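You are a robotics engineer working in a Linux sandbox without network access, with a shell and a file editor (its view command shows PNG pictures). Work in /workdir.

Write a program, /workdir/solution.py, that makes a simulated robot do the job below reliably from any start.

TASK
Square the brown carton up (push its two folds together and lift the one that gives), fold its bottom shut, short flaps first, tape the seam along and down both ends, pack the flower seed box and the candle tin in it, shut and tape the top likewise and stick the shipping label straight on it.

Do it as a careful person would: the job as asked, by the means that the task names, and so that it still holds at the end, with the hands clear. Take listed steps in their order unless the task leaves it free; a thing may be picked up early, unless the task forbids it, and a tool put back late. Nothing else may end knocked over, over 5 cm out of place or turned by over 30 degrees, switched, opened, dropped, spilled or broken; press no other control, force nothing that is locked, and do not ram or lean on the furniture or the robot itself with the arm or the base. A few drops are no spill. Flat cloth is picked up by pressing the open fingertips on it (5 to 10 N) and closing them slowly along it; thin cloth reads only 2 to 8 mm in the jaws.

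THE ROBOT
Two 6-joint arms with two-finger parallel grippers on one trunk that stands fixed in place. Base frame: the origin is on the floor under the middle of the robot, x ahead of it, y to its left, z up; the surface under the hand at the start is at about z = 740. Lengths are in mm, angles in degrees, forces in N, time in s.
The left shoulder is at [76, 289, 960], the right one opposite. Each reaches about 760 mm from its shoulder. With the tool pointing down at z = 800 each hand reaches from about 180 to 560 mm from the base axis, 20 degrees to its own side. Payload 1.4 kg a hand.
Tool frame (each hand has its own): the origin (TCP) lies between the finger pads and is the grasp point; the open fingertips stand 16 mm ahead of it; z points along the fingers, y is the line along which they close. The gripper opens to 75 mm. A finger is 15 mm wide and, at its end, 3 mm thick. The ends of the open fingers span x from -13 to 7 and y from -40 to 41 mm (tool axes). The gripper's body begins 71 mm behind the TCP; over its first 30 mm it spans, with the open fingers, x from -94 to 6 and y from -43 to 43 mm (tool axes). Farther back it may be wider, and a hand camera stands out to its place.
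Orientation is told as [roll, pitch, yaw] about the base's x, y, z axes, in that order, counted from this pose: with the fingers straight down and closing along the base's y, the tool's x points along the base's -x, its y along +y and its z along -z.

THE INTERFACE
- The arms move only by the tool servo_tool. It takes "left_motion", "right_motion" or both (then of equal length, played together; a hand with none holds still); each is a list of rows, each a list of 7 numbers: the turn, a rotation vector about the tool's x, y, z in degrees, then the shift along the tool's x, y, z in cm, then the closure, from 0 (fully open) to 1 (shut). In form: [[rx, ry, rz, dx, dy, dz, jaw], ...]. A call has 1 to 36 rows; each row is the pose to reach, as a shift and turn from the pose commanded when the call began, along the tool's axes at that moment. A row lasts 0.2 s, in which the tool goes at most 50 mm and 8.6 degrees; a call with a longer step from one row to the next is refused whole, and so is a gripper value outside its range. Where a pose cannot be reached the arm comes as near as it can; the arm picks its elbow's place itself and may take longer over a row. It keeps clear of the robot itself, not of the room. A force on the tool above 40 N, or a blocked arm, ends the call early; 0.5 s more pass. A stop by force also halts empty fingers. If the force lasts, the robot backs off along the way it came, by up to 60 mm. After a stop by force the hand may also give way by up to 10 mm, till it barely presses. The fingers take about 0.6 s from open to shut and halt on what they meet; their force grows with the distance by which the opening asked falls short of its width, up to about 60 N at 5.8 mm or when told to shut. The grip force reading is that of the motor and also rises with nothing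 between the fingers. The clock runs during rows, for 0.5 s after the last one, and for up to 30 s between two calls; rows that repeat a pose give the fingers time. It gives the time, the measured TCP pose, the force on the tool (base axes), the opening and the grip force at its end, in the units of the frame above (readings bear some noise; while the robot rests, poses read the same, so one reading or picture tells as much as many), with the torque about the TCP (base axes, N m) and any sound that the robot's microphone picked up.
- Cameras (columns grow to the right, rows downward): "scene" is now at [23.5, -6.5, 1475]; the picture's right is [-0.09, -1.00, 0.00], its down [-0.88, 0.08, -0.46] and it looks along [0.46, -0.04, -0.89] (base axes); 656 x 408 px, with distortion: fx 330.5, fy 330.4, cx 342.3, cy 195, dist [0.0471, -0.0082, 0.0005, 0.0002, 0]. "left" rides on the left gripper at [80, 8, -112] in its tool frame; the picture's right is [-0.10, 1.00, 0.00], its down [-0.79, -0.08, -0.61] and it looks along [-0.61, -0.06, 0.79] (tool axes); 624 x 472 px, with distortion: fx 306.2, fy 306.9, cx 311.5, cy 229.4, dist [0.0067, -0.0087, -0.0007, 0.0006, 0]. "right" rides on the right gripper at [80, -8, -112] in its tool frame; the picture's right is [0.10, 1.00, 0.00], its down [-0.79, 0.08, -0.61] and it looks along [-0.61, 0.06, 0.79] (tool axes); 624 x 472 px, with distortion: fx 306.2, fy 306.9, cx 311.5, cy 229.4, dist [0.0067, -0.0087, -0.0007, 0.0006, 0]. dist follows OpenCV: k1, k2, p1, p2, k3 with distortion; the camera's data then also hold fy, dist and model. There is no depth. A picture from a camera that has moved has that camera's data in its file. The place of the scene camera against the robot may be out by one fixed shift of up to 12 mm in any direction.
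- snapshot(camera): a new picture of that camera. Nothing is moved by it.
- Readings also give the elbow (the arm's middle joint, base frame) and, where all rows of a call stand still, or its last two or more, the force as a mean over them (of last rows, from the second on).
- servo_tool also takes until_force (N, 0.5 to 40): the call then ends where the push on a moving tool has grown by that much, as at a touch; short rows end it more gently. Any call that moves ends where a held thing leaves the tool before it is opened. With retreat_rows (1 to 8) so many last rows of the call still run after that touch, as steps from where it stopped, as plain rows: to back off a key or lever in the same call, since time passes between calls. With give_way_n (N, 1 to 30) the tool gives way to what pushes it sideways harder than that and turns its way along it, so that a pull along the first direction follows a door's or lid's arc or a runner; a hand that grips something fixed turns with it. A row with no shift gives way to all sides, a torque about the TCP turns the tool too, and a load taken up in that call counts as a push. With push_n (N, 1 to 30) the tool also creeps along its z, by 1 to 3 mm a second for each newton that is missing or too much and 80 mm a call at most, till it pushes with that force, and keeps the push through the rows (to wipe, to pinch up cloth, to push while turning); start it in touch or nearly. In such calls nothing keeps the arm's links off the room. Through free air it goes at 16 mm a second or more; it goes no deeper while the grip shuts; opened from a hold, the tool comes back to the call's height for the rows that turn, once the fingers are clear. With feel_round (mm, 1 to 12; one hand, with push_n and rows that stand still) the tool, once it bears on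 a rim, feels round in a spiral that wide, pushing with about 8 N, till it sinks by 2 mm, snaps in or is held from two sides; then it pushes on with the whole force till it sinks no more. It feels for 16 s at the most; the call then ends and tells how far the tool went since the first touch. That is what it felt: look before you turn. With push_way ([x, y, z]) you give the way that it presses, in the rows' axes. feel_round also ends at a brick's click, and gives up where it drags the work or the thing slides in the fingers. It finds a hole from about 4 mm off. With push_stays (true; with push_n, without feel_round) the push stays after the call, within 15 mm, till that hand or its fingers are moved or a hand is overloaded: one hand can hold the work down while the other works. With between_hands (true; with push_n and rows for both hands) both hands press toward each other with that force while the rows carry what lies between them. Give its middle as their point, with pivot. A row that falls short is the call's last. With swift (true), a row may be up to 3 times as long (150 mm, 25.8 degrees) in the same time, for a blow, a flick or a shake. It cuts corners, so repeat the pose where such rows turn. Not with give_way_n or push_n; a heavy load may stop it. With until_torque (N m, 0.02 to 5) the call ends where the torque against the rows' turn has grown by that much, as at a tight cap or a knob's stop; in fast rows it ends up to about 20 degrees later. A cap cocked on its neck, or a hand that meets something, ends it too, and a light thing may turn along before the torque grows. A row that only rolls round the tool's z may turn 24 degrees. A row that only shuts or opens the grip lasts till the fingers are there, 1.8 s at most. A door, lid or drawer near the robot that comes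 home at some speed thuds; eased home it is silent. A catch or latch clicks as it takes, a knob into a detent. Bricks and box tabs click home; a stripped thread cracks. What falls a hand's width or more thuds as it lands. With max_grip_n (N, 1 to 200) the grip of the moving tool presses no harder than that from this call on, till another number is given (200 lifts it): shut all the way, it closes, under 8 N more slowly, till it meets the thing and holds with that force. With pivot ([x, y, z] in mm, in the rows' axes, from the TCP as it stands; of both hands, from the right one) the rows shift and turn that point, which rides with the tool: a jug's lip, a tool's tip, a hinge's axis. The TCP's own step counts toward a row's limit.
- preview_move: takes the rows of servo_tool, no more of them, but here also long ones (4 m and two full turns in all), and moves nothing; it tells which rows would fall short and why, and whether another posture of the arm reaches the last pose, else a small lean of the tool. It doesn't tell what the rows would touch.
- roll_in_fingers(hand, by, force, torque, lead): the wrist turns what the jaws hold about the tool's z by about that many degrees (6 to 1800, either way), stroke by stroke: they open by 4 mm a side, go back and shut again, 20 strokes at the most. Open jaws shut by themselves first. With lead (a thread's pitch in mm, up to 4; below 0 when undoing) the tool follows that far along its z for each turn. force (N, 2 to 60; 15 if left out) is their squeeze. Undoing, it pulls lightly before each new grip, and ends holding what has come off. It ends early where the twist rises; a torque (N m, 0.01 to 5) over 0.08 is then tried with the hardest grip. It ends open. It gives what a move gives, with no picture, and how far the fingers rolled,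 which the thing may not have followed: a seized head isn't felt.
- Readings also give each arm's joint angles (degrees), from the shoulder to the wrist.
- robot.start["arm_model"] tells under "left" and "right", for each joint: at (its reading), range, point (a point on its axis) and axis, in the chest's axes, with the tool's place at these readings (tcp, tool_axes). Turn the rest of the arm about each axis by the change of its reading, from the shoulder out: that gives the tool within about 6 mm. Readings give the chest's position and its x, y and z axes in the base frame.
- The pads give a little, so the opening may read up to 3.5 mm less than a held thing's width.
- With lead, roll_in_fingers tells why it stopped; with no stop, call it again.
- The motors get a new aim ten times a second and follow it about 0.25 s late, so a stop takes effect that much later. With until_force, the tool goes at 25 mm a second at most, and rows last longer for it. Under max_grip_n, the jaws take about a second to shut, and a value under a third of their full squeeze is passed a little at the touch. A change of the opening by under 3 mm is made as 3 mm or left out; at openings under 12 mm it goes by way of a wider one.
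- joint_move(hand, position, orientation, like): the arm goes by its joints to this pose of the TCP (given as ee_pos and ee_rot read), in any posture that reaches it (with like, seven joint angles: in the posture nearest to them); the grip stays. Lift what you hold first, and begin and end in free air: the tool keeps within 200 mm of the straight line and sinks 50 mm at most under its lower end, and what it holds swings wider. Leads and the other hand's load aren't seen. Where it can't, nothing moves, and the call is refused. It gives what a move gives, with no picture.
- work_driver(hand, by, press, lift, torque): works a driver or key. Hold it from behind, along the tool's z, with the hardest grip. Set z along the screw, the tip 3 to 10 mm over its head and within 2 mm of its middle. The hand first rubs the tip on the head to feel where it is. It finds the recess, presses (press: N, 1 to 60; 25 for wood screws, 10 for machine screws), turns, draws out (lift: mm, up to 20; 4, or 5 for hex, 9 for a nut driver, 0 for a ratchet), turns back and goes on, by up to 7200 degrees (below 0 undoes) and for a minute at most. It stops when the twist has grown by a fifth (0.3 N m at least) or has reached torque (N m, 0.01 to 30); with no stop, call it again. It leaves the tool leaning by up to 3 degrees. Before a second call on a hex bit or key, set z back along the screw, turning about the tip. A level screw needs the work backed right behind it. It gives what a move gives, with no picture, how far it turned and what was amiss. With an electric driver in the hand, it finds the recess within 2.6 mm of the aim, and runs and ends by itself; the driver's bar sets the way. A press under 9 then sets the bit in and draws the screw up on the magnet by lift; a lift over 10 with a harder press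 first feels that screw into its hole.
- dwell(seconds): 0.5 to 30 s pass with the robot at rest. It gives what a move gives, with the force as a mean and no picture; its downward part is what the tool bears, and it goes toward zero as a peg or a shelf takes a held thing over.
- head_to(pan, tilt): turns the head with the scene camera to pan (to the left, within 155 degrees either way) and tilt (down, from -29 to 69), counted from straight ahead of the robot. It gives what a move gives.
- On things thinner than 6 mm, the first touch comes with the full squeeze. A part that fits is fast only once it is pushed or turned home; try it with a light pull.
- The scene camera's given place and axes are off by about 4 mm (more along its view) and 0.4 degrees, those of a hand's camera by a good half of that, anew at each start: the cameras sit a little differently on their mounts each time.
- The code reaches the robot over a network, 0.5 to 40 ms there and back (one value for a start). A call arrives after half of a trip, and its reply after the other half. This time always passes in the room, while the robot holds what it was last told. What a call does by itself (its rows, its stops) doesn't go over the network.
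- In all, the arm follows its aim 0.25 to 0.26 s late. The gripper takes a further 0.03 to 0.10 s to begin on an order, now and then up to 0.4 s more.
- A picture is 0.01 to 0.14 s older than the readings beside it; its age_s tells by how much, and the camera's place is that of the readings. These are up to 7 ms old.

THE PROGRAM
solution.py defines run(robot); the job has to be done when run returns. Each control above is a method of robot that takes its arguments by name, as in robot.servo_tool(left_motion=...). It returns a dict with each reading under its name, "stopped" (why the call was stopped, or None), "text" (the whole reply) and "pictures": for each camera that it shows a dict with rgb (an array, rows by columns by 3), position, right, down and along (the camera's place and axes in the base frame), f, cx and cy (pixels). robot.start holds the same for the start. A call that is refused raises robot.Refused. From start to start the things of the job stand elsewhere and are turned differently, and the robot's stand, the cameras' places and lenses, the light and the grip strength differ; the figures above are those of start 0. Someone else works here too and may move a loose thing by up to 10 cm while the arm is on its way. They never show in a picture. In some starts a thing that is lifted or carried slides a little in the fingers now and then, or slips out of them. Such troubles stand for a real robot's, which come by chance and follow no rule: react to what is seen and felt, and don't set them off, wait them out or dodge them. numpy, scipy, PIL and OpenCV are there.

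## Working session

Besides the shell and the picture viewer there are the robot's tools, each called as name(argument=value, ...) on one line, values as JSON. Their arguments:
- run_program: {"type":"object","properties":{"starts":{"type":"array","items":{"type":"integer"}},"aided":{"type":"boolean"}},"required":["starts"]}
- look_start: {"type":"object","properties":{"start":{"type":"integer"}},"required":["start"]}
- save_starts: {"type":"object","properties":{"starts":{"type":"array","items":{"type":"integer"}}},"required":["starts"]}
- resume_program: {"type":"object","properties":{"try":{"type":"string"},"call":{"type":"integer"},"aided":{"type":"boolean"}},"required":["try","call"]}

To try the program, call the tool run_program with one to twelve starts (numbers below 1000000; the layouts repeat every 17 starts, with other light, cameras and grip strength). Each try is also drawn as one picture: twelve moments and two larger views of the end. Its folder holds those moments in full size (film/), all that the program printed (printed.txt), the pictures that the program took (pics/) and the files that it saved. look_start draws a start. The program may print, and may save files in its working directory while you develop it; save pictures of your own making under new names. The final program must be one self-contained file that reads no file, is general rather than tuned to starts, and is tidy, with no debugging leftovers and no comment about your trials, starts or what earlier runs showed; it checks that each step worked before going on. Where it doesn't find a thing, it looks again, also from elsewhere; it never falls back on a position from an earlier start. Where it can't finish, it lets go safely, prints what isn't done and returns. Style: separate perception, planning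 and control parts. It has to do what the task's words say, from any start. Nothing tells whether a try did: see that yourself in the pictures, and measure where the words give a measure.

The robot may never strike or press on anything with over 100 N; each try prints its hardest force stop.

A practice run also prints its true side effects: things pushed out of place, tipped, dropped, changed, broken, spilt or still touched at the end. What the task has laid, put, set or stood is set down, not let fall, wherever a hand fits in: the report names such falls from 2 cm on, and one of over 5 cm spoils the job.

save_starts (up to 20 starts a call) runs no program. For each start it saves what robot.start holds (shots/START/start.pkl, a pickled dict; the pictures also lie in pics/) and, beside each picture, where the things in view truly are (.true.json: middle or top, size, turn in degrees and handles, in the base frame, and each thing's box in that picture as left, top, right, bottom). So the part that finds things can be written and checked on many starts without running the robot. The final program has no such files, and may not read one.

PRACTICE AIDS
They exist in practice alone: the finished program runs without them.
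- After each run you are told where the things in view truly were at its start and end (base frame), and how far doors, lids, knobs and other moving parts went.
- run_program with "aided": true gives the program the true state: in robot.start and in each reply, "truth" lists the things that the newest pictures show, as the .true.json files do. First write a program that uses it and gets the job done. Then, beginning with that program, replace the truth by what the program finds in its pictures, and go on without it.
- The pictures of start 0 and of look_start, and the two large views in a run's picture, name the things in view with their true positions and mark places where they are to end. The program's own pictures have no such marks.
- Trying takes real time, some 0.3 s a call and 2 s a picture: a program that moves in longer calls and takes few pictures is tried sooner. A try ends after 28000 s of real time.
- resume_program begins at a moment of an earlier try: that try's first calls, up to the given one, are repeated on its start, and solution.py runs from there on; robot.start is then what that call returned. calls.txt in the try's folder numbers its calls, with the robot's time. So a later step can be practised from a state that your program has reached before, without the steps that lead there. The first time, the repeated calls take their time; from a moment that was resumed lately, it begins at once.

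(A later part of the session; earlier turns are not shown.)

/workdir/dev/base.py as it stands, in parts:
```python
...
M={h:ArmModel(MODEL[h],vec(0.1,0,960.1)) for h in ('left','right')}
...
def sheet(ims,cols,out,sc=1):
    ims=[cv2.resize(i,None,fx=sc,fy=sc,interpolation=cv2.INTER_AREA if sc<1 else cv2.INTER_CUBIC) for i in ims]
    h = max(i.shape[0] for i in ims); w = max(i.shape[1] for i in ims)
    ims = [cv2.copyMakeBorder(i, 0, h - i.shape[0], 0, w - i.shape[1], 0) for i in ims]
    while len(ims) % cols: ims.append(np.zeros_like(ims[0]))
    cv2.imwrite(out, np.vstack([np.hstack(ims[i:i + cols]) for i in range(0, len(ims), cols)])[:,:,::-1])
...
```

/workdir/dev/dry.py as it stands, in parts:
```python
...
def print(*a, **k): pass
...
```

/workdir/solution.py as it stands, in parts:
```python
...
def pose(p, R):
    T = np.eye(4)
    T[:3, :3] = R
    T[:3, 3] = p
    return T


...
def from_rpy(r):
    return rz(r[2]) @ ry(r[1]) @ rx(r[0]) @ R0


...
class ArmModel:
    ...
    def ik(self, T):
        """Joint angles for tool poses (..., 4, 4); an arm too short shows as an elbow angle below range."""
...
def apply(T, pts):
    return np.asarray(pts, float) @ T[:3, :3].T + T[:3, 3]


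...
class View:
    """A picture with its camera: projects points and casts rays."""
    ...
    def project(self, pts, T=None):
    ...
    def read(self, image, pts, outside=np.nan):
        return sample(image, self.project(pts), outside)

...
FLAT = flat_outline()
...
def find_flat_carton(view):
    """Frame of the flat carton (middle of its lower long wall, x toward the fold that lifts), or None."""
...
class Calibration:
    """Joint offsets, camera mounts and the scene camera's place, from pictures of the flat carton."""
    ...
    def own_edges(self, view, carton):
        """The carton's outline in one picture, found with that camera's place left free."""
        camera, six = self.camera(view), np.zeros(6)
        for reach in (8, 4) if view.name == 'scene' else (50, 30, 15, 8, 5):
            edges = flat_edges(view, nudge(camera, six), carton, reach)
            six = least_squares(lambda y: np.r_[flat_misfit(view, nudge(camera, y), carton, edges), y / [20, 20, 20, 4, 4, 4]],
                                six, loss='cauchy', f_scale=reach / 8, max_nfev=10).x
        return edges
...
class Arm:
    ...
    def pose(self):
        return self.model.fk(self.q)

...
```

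View /workdir/tmp/a.png

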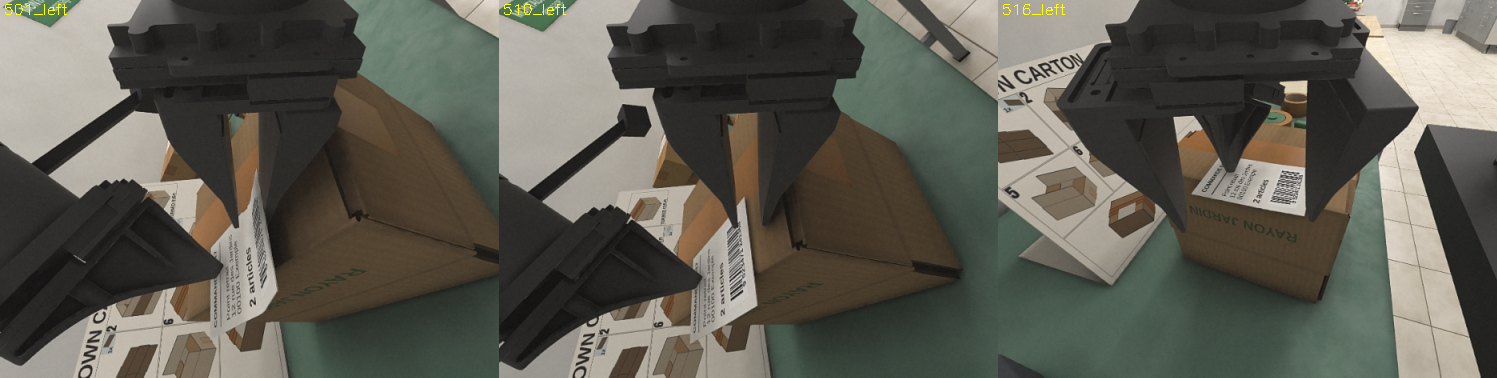

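```bash
cd /workdir
cat tmp/an7.py; cat dev/exp3.py | head -30; ls runs/007_start1 runs/007_start1/pics | head -30; time python3 tmp/an7.py 2>&1 | cut -c1-220
```

```text
exec(open('/workdir/dev/base.py').read())
import time
for s in (0,1,3,5,6,9,10,14,15):
    log,r,th=pickle.load(open(f'/workdir/runs/007_start{s}/log.pkl','rb'))
    t=time.time()
    sv=View(r['pictures']['scene']); sv.name='scene'
    C=find_flat_carton(sv)
    views=[sv]
    for l in log:
        v=View(l['pic']); v.name=h=l['h']; v.tool=pose(l['last'][h+'_ee_pos'],from_rpy(l['last'][h+'_ee_rot'])); views.append(v)
    cal=Calibration(M); C2,mis=cal.fit(views,C)
    tr=vec(*th['brown carton']['centre'][:2],th['brown carton']['yaw'])
    np.set_printoptions(precision=1)
    print(s,'err0',vec(*C[:2,3],yaw_of(C))-tr,'err',vec(*C2[:2,3],yaw_of(C2))-tr,'mis',np.max(mis).round(1),np.mean(mis).round(2),'t',round(time.time()-t,1))
    print('    L',cal.x[:6],cal.x[6:9],'R',cal.x[12:18],cal.x[18:21],'S',cal.x[24:30])
def run(robot):
    g = devrig(robot)
    g.move(left=P(350, 250, 850), right=P(330, -350, 900), gaps=dict(left=0, right=0)); rep(g)
    g.settle('left', 'right'); rep(g)
    # stiffness on the table
    g.move(left=P(350, 250, 775), step=15); rep(g,'left')
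    for z in (765, 760, 755, 750, 745, 735, 725, 750, 775):
        g.move(left=P(350, 250, z), step=5); rep(g,'left')
    g.move(left=P(350, 250, 720), step=4, options=dict(until_force=4)); rep(g,'left'); print(g.reply['text'][:300])
    g.move(left=pose(g.left.goal[:3,3]+[0,0,40], g.left.goal[:3,:3]), step=10); rep(g,'left')
    g.move(left=P(350, 250, 700), step=4, options=dict(until_force=12)); rep(g,'left')
    g.move(left=pose(g.left.goal[:3,3]+[0,0,40], g.left.goal[:3,:3]), step=10); rep(g,'left')
    # look at the right hand with the left camera
    g.move(left=[P(350, 200, 900), P(380, 0, 950, 0, -50, -80)], right=P(420, -170, 930, 0, 0, 0), gaps=dict(left=75)); rep(g)
    snap(g, 'left')
    g.move(right=P(420, -170, 930, 0, 0, 90)); snap(g, 'left'); rep(g, 'right')
    g.jaws(right=75); snap(g, 'left')
    g.move(right=P(420, -170, 930, 0, 0, 0)); snap(g, 'left'); rep(g, 'right')
runs/007_start1:
calls.txt
film
film.png
log.pkl
pics
printed.txt
solution.py

runs/007_start1/pics:
000_left.json
000_left.png
000_right.json
000_right.png
000_scene.json
000_scene.png
003_scene.json
003_scene.png
005_right.json
005_right.png
008_right.json
008_right.png
010_right.json
010_right.png
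012_right.json
012_right.png
015_right.json
015_right.png
017_right.json
017_right.png
0 err0 [15.1 -6.3 -0.6] err [-4.8 -4.2 -0.8] mis 1.0 0.45 t 3.6
    L [-0.1  0.1  0.8 -0.7 -1.9 -1.1] [ 1.4  1.3 -9.9] R [-2.5  1.   0.5  0.8 -2.2  3.3] [ 0.5  2.6 -3.9] S [ 2.3 11.1 -0.9 -0.4  0.1  0.2]
1 err0 [ 0.3 -1.3  0.1] err [8.9 5.8 1. ] mis 9.0 1.58 t 4.5
    L [-2.  -0.4  1.4  1.6 -0.2  1.7] [-0.3 -2.9 -3.5] R [ 0.8 -0.3  0.3 -2.3  0.  -2.5] [ 2.7 -1.5 -4.7] S [-4.  -3.5  9.3  0.1 -0.3 -0.3]
3 err0 [-0.5 -7.2 -0.4] err [-0.4 -4.9 -1.3] mis 3.6 0.68 t 5.3
    L [ 1.1 -0.1  1.2 -2.8  1.3  1.4] [-0.1  3.1 -3.8] R [-1.1 -0.3  0.6  0.1 -0.1  3.3] [ 0.8 -0.4 -3.2] S [-1.  -0.5 11.1 -0.1  0.1  0.3]
5 err0 [ 0.2 11.3 -0. ] err [-2.1 -6.2 -0.2] mis 9.0 1.3 t 5.3
    L [-1.2 -0.9  5.2 -6.1 -2.  -0.9] [ -5.3   1.7 -11.3] R [-0.4 -0.1  0.4  0.   0.6 -3.7] [ 1.6 -2.3  3.7] S [10.2 -1.2  5.6  0.   0.5 -0. ]
6 err0 [16.7 -2.4 -0.4] err [ 4.9 -3.9 -1. ] mis 1.1 0.59 t 4.7
    L [ 0.6  0.4  0.3 -3.   0.5  1.5] [-0.5  4.7 -4. ] R [-0.7  0.4 -0.1 -1.5  0.  -1.1] [-0.6  3.2 -3. ] S [ 2.3  5.4 -5.  -0.2  0.2  0.2]
9 err0 [ 5.9  0.7 -0.4] err [-7.6  0.5 -0.9] mis 1.1 0.49 t 4.2
    L [ 0.4  0.4  0.7  0.1 -0.1 -3.3] [ 0.9  2.8 -9.1] R [-0.8 -0.4  1.1  1.  -0.9  1.9] [-0.1  2.1 -2.7] S [ 1.9  6.9 -6.9 -0.2  0.1  0.3]
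10 err0 [-10.2  -1.3  -0.1] err [ 5.  -1.6  0. ] mis 2.8 0.64 t 4.9
    L [-1.8  4.1 -3.4  4.2 -0.5 -1.3] [-0.7  1.1 -7.5] R [ 0.6  0.6  0.  -2.2  2.3  1.6] [-0.5  3.3  2.4] S [-1.3 -7.7 10.1  0.3 -0.1 -0. ]
14 err0 [-0.7 -9.2 -0.3] err [ 3.6 -0.1  0.1] mis 2.0 0.53 t 4.3
    L [-0.6  0.5  0.4  1.   0.4 -1.6] [-0.3 -0.7 -0.5] R [ 0.4 -0.2  0.3 -1.1  1.5  3.3] [-0.5  1.2 -0.2] S [-3.6 -1.6  7.5  0.  -0.2 -0. ]
15 err0 [ 3.3  0.6 -0.2] err [2.8 0.3 0.6] mis 1.7 0.53 t 4.4
    L [-1.3  0.3  0.2  0.2 -1.7 -1.7] [-1.1  1.3 -4. ] R [-2.   0.8 -0.  -0.7 -3.7  0.1] [ 2.2  2.3 -1.2] S [-0.8  2.2 13.6 -0.1 -0.  -0.2]
real	0m41.726s
user	1m6.871s
sys	0m0.318s
```

```bash
cd /workdir; cat > tmp/an8.py <<'E'
exec(open('/workdir/dev/base.py').read())
s=int(sys.argv[1])
log,r,th=pickle.load(open(f'/workdir/runs/007_start{s}/log.pkl','rb'))
sv=View(r['pictures']['scene']); sv.name='scene'
C=find_flat_carton(sv); cal=Calibration(M); ims=[]
for l in log:
    v=View(l['pic']); v.name=h=l['h']; v.tool=pose(l['last'][h+'_ee_pos'],from_rpy(l['last'][h+'_ee_rot']))
    e=cal.own_edges(v,C); im=v.rgb.copy()
    for p in v.project(apply(C,FLAT[0])): cv2.circle(im,tuple(p.round().astype(int).clip(-999,2000).tolist()),2,(0,0,255),-1)
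    for p in e[0]: cv2.circle(im,tuple(p.round().astype(int).tolist()),3,(255,255,0),-1)
    ims.append(im[::-1,::-1]); print(h[0],M[h].ik(v.tool).round(),len(e[0]),end='; ')
sheet(ims,5,'tmp/a.png',0.5)
E
python3 tmp/an8.py 5; sed -n '/^def run/,$p' runs/007_start5/solution.py
```

```text
r [ 12.  23.  94.  44.  91. -69.] 62; r [-31.  19.  99.  58.  52. -48.] 85; r [ -1.  38.  72.  64.  73. -62.] 73; r [ 21.   0. 116.  40. 104. -49.] 69; r [ 24.  39.  58.  83. 109. -14.] 76; r [ 10.  42.  58.  74.  91. -51.] 71; r [ 2. 11. 96. 54. 87. 51.] 72; l [36. 68. 18. 75. 74. 85.] 62; l [39. 54. 52. 47. 75. 88.] 64; l [46. 34. 75. 38. 90. 55.] 76; l [ 62.  38.  76.  35. 115.  97.] 65; l [41. 61. 23. 74. 78. 74.] 67; l [ 47.  21. 100.  19.  88.  45.] 96; l [46. 58. 38. 57. 85. 25.] 88; def run(robot):
    g = devrig(robot)
    log = []
    g.move(left=P(230, 400, 990, 0, -5, 20), right=P(200, -520, 990, 0, -5, -50))
    robot.head_to(pan=-14, tilt=54)
    r = robot.snapshot(camera='scene')
    th = {t['name']: t for t in robot.start['truth'] + r['truth']}
    ci = th['brown carton inside']
    C = pose(ci['top'], rz(ci['yaw']))
    c = (C @ [75, 44, -72, 1])[:3]
    rng = np.random.default_rng(1)
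    for h in ('right', 'left'):
        park = g.arm[h].goal
        n = 0
        while n < 7:
            R = from_rpy([rng.uniform(-35, 35), rng.uniform(-30, 15), rng.uniform(-80, 80)])
            look = R @ unit([-0.3, 0, 0.95])
            cam = c + rng.uniform(-30, 30, 3) * [1, 1, 0] + [0, 60 if h == 'left' else 0, 0] - look * rng.uniform(260, 400)
            T = pose(cam - R @ vec(80, 0, -112), R)
            if T[2, 3] < 880 or T[0, 3] > 540 or g.arm[h].room(line(g.arm[h].goal, T)).min() < 5: continue
            if n == 6 and g.arm[h].room(line(T, park)).min() < 3: continue
            g.move(**{h: T})
            s = robot.snapshot(camera=h)
            th.update({t['name']: t for t in s['truth']})
            log.append(dict(h=h, last=g.reply, pic=s['pictures'][h]))
            n += 1
        g.move(**{h: park})
    pickle.dump((log, r, th), open('log.pkl', 'wb'))
```

View /workdir/tmp/a.png

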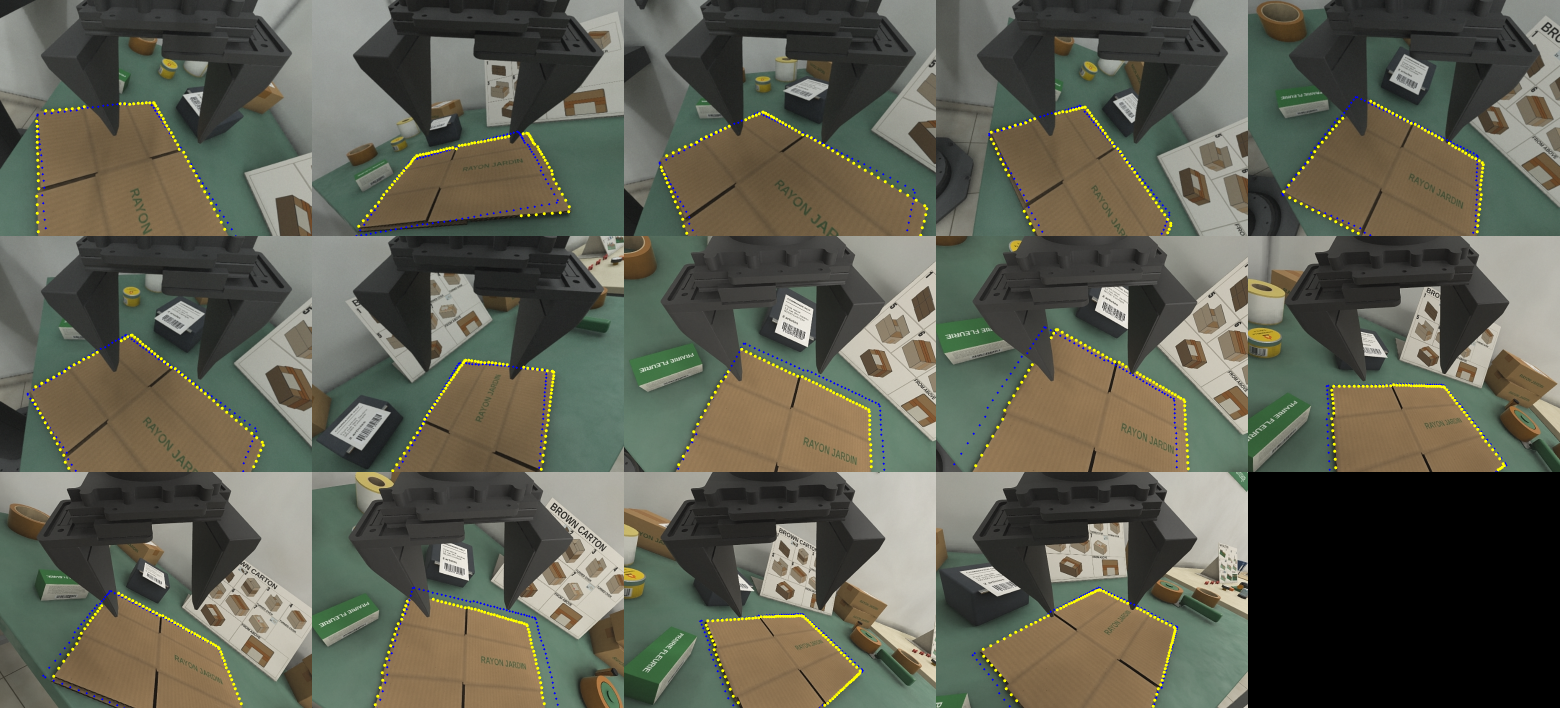

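```bash
cd /workdir; ls dev; wc -l dev/*.py
```

```text
b.sh
base.py
base_old.py
cam.py
ctl.py
ctl0.py
dbg.py
dry.py
exp1.py
exp10.py
exp11.py
exp12.py
exp13.py
exp14.py
exp15.py
exp16.py
exp17.py
exp18.py
exp19.py
exp2.py
exp20.py
exp21.py
exp22.py
exp23.py
exp24.py
exp25.py
exp26.py
exp27.py
exp28.py
exp29.py
exp3.py
exp30.py
exp4.py
exp5.py
exp6.py
exp7.py
exp8.py
exp9.py
exp9b.py
kin.py
kin_old.py
lib1.py
model.py
per.py
plan.py
show.py
    35 dev/base.py
    27 dev/base_old.py
    83 dev/cam.py
   183 dev/ctl.py
    65 dev/ctl0.py
   124 dev/dbg.py
    34 dev/dry.py
    20 dev/exp1.py
    29 dev/exp10.py
    41 dev/exp11.py
    37 dev/exp12.py
    21 dev/exp13.py
    33 dev/exp14.py
    41 dev/exp15.py
    59 dev/exp16.py
    70 dev/exp17.py
    55 dev/exp18.py
    65 dev/exp19.py
    31 dev/exp2.py
    92 dev/exp20.py
    76 dev/exp21.py
    11 dev/exp22.py
    14 dev/exp23.py
    17 dev/exp24.py
    21 dev/exp25.py
     6 dev/exp26.py
     8 dev/exp27.py
    12 dev/exp28.py
    19 dev/exp29.py
    18 dev/exp3.py
    19 dev/exp30.py
    28 dev/exp4.py
    13 dev/exp5.py
    24 dev/exp6.py
    24 dev/exp7.py
    31 dev/exp8.py
    26 dev/exp9.py
    18 dev/exp9b.py
   154 dev/kin.py
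   118 dev/kin_old.py
   201 dev/lib1.py
     1 dev/model.py
   111 dev/per.py
   107 dev/plan.py
    19 dev/show.py
  2241 total
```

```bash
cd /workdir/dev; cat kin.py cam.py
```

```text
import math
import numpy as np
import cv2
from scipy.optimize import least_squares
from scipy.spatial.transform import Rotation

TABLE = 740.0
HANDS = ("left", "right")
R0 = np.diag([-1.0, 1.0, -1.0])


def vec(*a):
    return np.array(a, float)


def unit(v):
    v = np.asarray(v, float)
    return v / np.linalg.norm(v)


def rotv(v):
    """Rotation matrix of a rotation vector in degrees."""
    return cv2.Rodrigues(np.radians(np.asarray(v, float)))[0]


def logr(R):
    """Rotation vector in degrees of a rotation matrix."""
    return np.degrees(Rotation.from_matrix(R).as_rotvec())


def rx(a):
    return rotv([a, 0, 0])


def ry(a):
    return rotv([0, a, 0])


def rz(a):
    return rotv([0, 0, a])


def pose(p, R):
    T = np.eye(4)
    T[:3, :3] = R
    T[:3, 3] = p
    return T


def inv(T):
    return pose(-T[:3, :3].T @ T[:3, 3], T[:3, :3].T)


def from_rpy(r):
    return rz(r[2]) @ ry(r[1]) @ rx(r[0]) @ R0


def to_rpy(R):
    return Rotation.from_matrix(R @ R0).as_euler('xyz', degrees=True)


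def aim(z, x_hint):
    """Tool axes with the fingers along z and the camera side toward x_hint."""
    z = unit(z)
    x = unit(np.asarray(x_hint, float) - z * np.dot(x_hint, z))
    return np.column_stack([x, np.cross(z, x), z])


def blend(A, B, s):
    R = A[:3, :3] @ rotv(s * logr(A[:3, :3].T @ B[:3, :3]))
    return pose(A[:3, 3] + s * (B[:3, 3] - A[:3, 3]), R)


class ArmModel:
    """Forward and closed-form inverse kinematics of one arm, in the base frame."""
    USED = [0, 1, 3, 4, 5, 6]
    HOME = vec(0, 0, 90, 0, 90, 0)

    def __init__(self, model, chest):
        at = np.array(model['at'], float)[self.USED]
        self.lo, self.hi = np.array(model['range'], float)[self.USED].T
        T = np.eye(4)
        points, axes = [], []
        for i, d in zip(self.USED, self.HOME - at):
            p, a = np.array(model['point'][i]) + chest, unit(model['axis'][i])
            points.append(T[:3, :3] @ p + T[:3, 3])
            axes.append(np.round(T[:3, :3] @ a))
            T = T @ pose(p - rotv(a * d) @ p, rotv(a * d))
        tcp = T[:3, :3] @ (np.array(model['tcp']) + chest) + T[:3, 3]
        self.sign = vec(axes[0][2], 1, 1, 1, axes[4][2], axes[5][0])
        self.foot = vec(points[0][0], points[0][1], points[1][2])
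        self.shoulder = points[1][0] - points[0][0]
        self.upper = points[2][2] - points[1][2]
        fore = points[3] - points[2]
        self.fore, self.crank = math.hypot(fore[0], fore[2]), math.atan2(fore[2], fore[0])
        self.link = points[4][0] - points[3][0]
        self.tip = vec(points[5][2] - tcp[2], 0, tcp[0] - points[4][0])

    def chain(self, q):
        """Tool poses and the shoulder, elbow, wrist and hand joints for joint angles (..., 6)."""
        a1, a2, a3, a4, a5, a6 = np.moveaxis(np.radians(np.asarray(q, float) - self.HOME) * self.sign, -1, 0)
        zero = np.zeros_like(a1)
        out = np.stack([np.cos(a1), np.sin(a1), zero], -1)
        side = np.stack([-np.sin(a1), np.cos(a1), zero], -1)

        def dip(a):
            return out * np.cos(a)[..., None] - vec(0, 0, 1) * np.sin(a)[..., None]

        shoulder = self.foot + self.shoulder * out
        elbow = shoulder + self.upper * dip(a2 - np.pi / 2)
        wrist = elbow + self.fore * dip(a2 + a3 - self.crank)
        ahead, under = dip(a2 + a3 + a4), dip(a2 + a3 + a4 + np.pi / 2)
        hand = wrist + self.link * ahead
        z = ahead * np.cos(a5)[..., None] + side * np.sin(a5)[..., None]
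        x = under * np.cos(a6)[..., None] + np.cross(z, under) * np.sin(a6)[..., None]
        T = np.zeros(np.shape(a1) + (4, 4))
        T[..., :3, :] = np.stack([x, np.cross(z, x), z, hand + self.tip[0] * x + self.tip[2] * z], -1)
        T[..., 3, 3] = 1
        return T, np.stack([shoulder, elbow, wrist, hand], -2)

    def fk(self, q):
        return self.chain(q)[0]

    def ik(self, T):
        """Joint angles for tool poses (..., 4, 4); an arm too short shows as an elbow angle below range."""
        T = np.asarray(T, float)
        x, z = T[..., :3, 0], T[..., :3, 2]
        hand = T[..., :3, 3] - self.tip[0] * x - self.tip[2] * z - self.foot
        a1 = np.arctan2(hand[..., 1], hand[..., 0])
        c, s = np.cos(a1), np.sin(a1)
        a5 = np.arcsin(np.clip(z[..., 1] * c - z[..., 0] * s, -1, 1))
        pitch = np.arctan2(-z[..., 2], z[..., 0] * c + z[..., 1] * s)
        r = np.hypot(hand[..., 0], hand[..., 1]) - self.shoulder - self.link * np.cos(pitch)
        h = hand[..., 2] + self.link * np.sin(pitch)
        cos = (r * r + h * h - self.upper ** 2 - self.fore ** 2) / (2 * self.upper * self.fore)
        bend = np.arccos(np.clip(cos, -1, 1)) - np.maximum(cos - 1, 0)
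        a2 = np.arctan2(r, h) - np.arctan2(self.fore * np.sin(bend), self.upper + self.fore * np.cos(bend))
        a3 = bend - np.pi / 2 + self.crank
        under = np.stack([-np.sin(pitch) * c, -np.sin(pitch) * s, -np.cos(pitch)], -1)
        a6 = np.arctan2((x * np.cross(z, under)).sum(-1), (x * under).sum(-1))
        return np.degrees(np.stack([a1, a2, a3, pitch - a2 - a3, a5, a6], -1)) * self.sign + self.HOME

    def jacobian(self, q, at=(0, 0, 0)):
        """Millimetres that a point of the tool goes for each degree of each joint (6, 3)."""
        T = self.fk(q + np.vstack([np.zeros(6), 0.01 * np.eye(6)]))
        p = T[:, :3, 3] + T[:, :3, :3] @ np.asarray(at, float)
        return 100 * (p[1:] - p[0])

    def torques(self, q, force, at=(0, 0, 0)):
        """Joint torques (N m) that make a point of the tool push with this force."""
        return self.jacobian(q, at) @ np.asarray(force, float) / (1000 * math.radians(1))

    def margin(self, q):
        return np.minimum(q - self.lo, self.hi - q).min(-1)
def apply(T, pts):
    return np.asarray(pts, float) @ T[:3, :3].T + T[:3, 3]


def shift(x, y, z):
    return pose([x, y, z], np.eye(3))


def flat_pose(x, y, yaw, z=None):
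    """A frame on the table."""
    return pose([x, y, TABLE if z is None else z], rz(yaw))


def yaw_of(T):
    return math.degrees(math.atan2(T[1, 0], T[0, 0]))


def nudge(T, six):
    return T @ pose(six[:3], rotv(six[3:]))


def sample(image, px, outside=np.nan):
    """Bilinear values of a float image at pixel positions (..., 2)."""
    flat = np.asarray(px, np.float32).reshape(-1, 2)
    pad = -len(flat) % 1024
    grid = np.vstack([flat, np.zeros((pad, 2), np.float32)]).reshape(-1, 1024, 2)
    out = cv2.remap(image, grid[..., 0], grid[..., 1], cv2.INTER_LINEAR,
                    borderMode=cv2.BORDER_CONSTANT, borderValue=(outside,) * 4)
    return out.reshape((-1,) + image.shape[2:])[:len(flat)].reshape(np.shape(px)[:-1] + image.shape[2:])


class View:
    """A picture with its camera: projects points and casts rays."""

    def __init__(self, pic):
        self.rgb = np.ascontiguousarray(pic['rgb'], np.uint8)
        self.K = np.array([[pic['f'], 0, pic['cx']], [0, pic.get('fy', pic['f']), pic['cy']], [0, 0, 1.0]])
        self.dist = np.array(pic.get('dist', np.zeros(5)), float)
        U, _, Vt = np.linalg.svd(np.column_stack([pic['right'], pic['down'], pic['along']]))
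        self.T = self.told = pose(pic['position'], U @ Vt)
        self.smooth = cv2.GaussianBlur(self.rgb.astype(np.float32), (0, 0), 0.7)
        r, g, b = np.moveaxis(self.smooth, -1, 0)
        self.warm = (r - g) / (r + g + 10)
        self.grey = (r + g + b) / 3

    def project(self, pts, T=None):
        T = self.T if T is None else T
        c = (np.asarray(pts, float) - T[:3, 3]) @ T[:3, :3]
        z = np.maximum(c[..., 2], 1.0)
        x, y = c[..., 0] / z, c[..., 1] / z
        r2 = np.minimum(x * x + y * y, 4.0)
        k1, k2, p1, p2, k3 = self.dist
        g = 1 + r2 * (k1 + r2 * (k2 + r2 * k3))
        xd = x * g + 2 * p1 * x * y + p2 * (r2 + 2 * x * x)
        yd = y * g + p1 * (r2 + 2 * y * y) + 2 * p2 * x * y
        return np.stack([self.K[0, 0] * xd + self.K[0, 2], self.K[1, 1] * yd + self.K[1, 2]], -1)

    def rays(self, px):
        n = cv2.undistortPoints(np.asarray(px, float).reshape(-1, 1, 2), self.K, self.dist).reshape(-1, 2)
        return np.c_[n, np.ones(len(n))] @ self.T[:3, :3].T

    def on_level(self, px, z):
        d = self.rays(px)
        return self.T[:3, 3] + d * ((z - self.T[2, 3]) / d[:, 2])[:, None]

    def read(self, image, pts, outside=np.nan):
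        return sample(image, self.project(pts), outside)

    def normals(self, pts, along, outward, T=None):
        """Pixel positions of edge points and the unit normals of their edges in the picture."""
        p = self.project(pts, T)
        t = self.project(pts + along, T) - p
        n = np.c_[t[:, 1], -t[:, 0]] / (np.linalg.norm(t, axis=1)[:, None] + 1e-9)
        return p, n * np.sign(((self.project(pts + outward, T) - p) * n).sum(1))[:, None]

    def card_edges(self, p, n, reach):
        """Where brown card meets the green table along each normal; and which were found."""
        s = np.arange(-reach - 2.5, reach + 2.6, 0.5)
        warm = np.nan_to_num(sample(self.warm, p[:, None] + n[:, None] * s[:, None]))
        fall = (warm[:, 4:-6] - warm[:, 6:-4]) * ((warm[:, :-10] > 0.04) & (warm[:, 10:] < -0.05))
        weight = np.maximum(fall, 0) * (np.abs(np.arange(fall.shape[1]) - fall.argmax(1)[:, None]) <= 3)
        off = (weight * s[5:-5]).sum(1) / np.maximum(weight.sum(1), 1e-9)
        return p + n * off[:, None], fall.max(1) > 0.02
```

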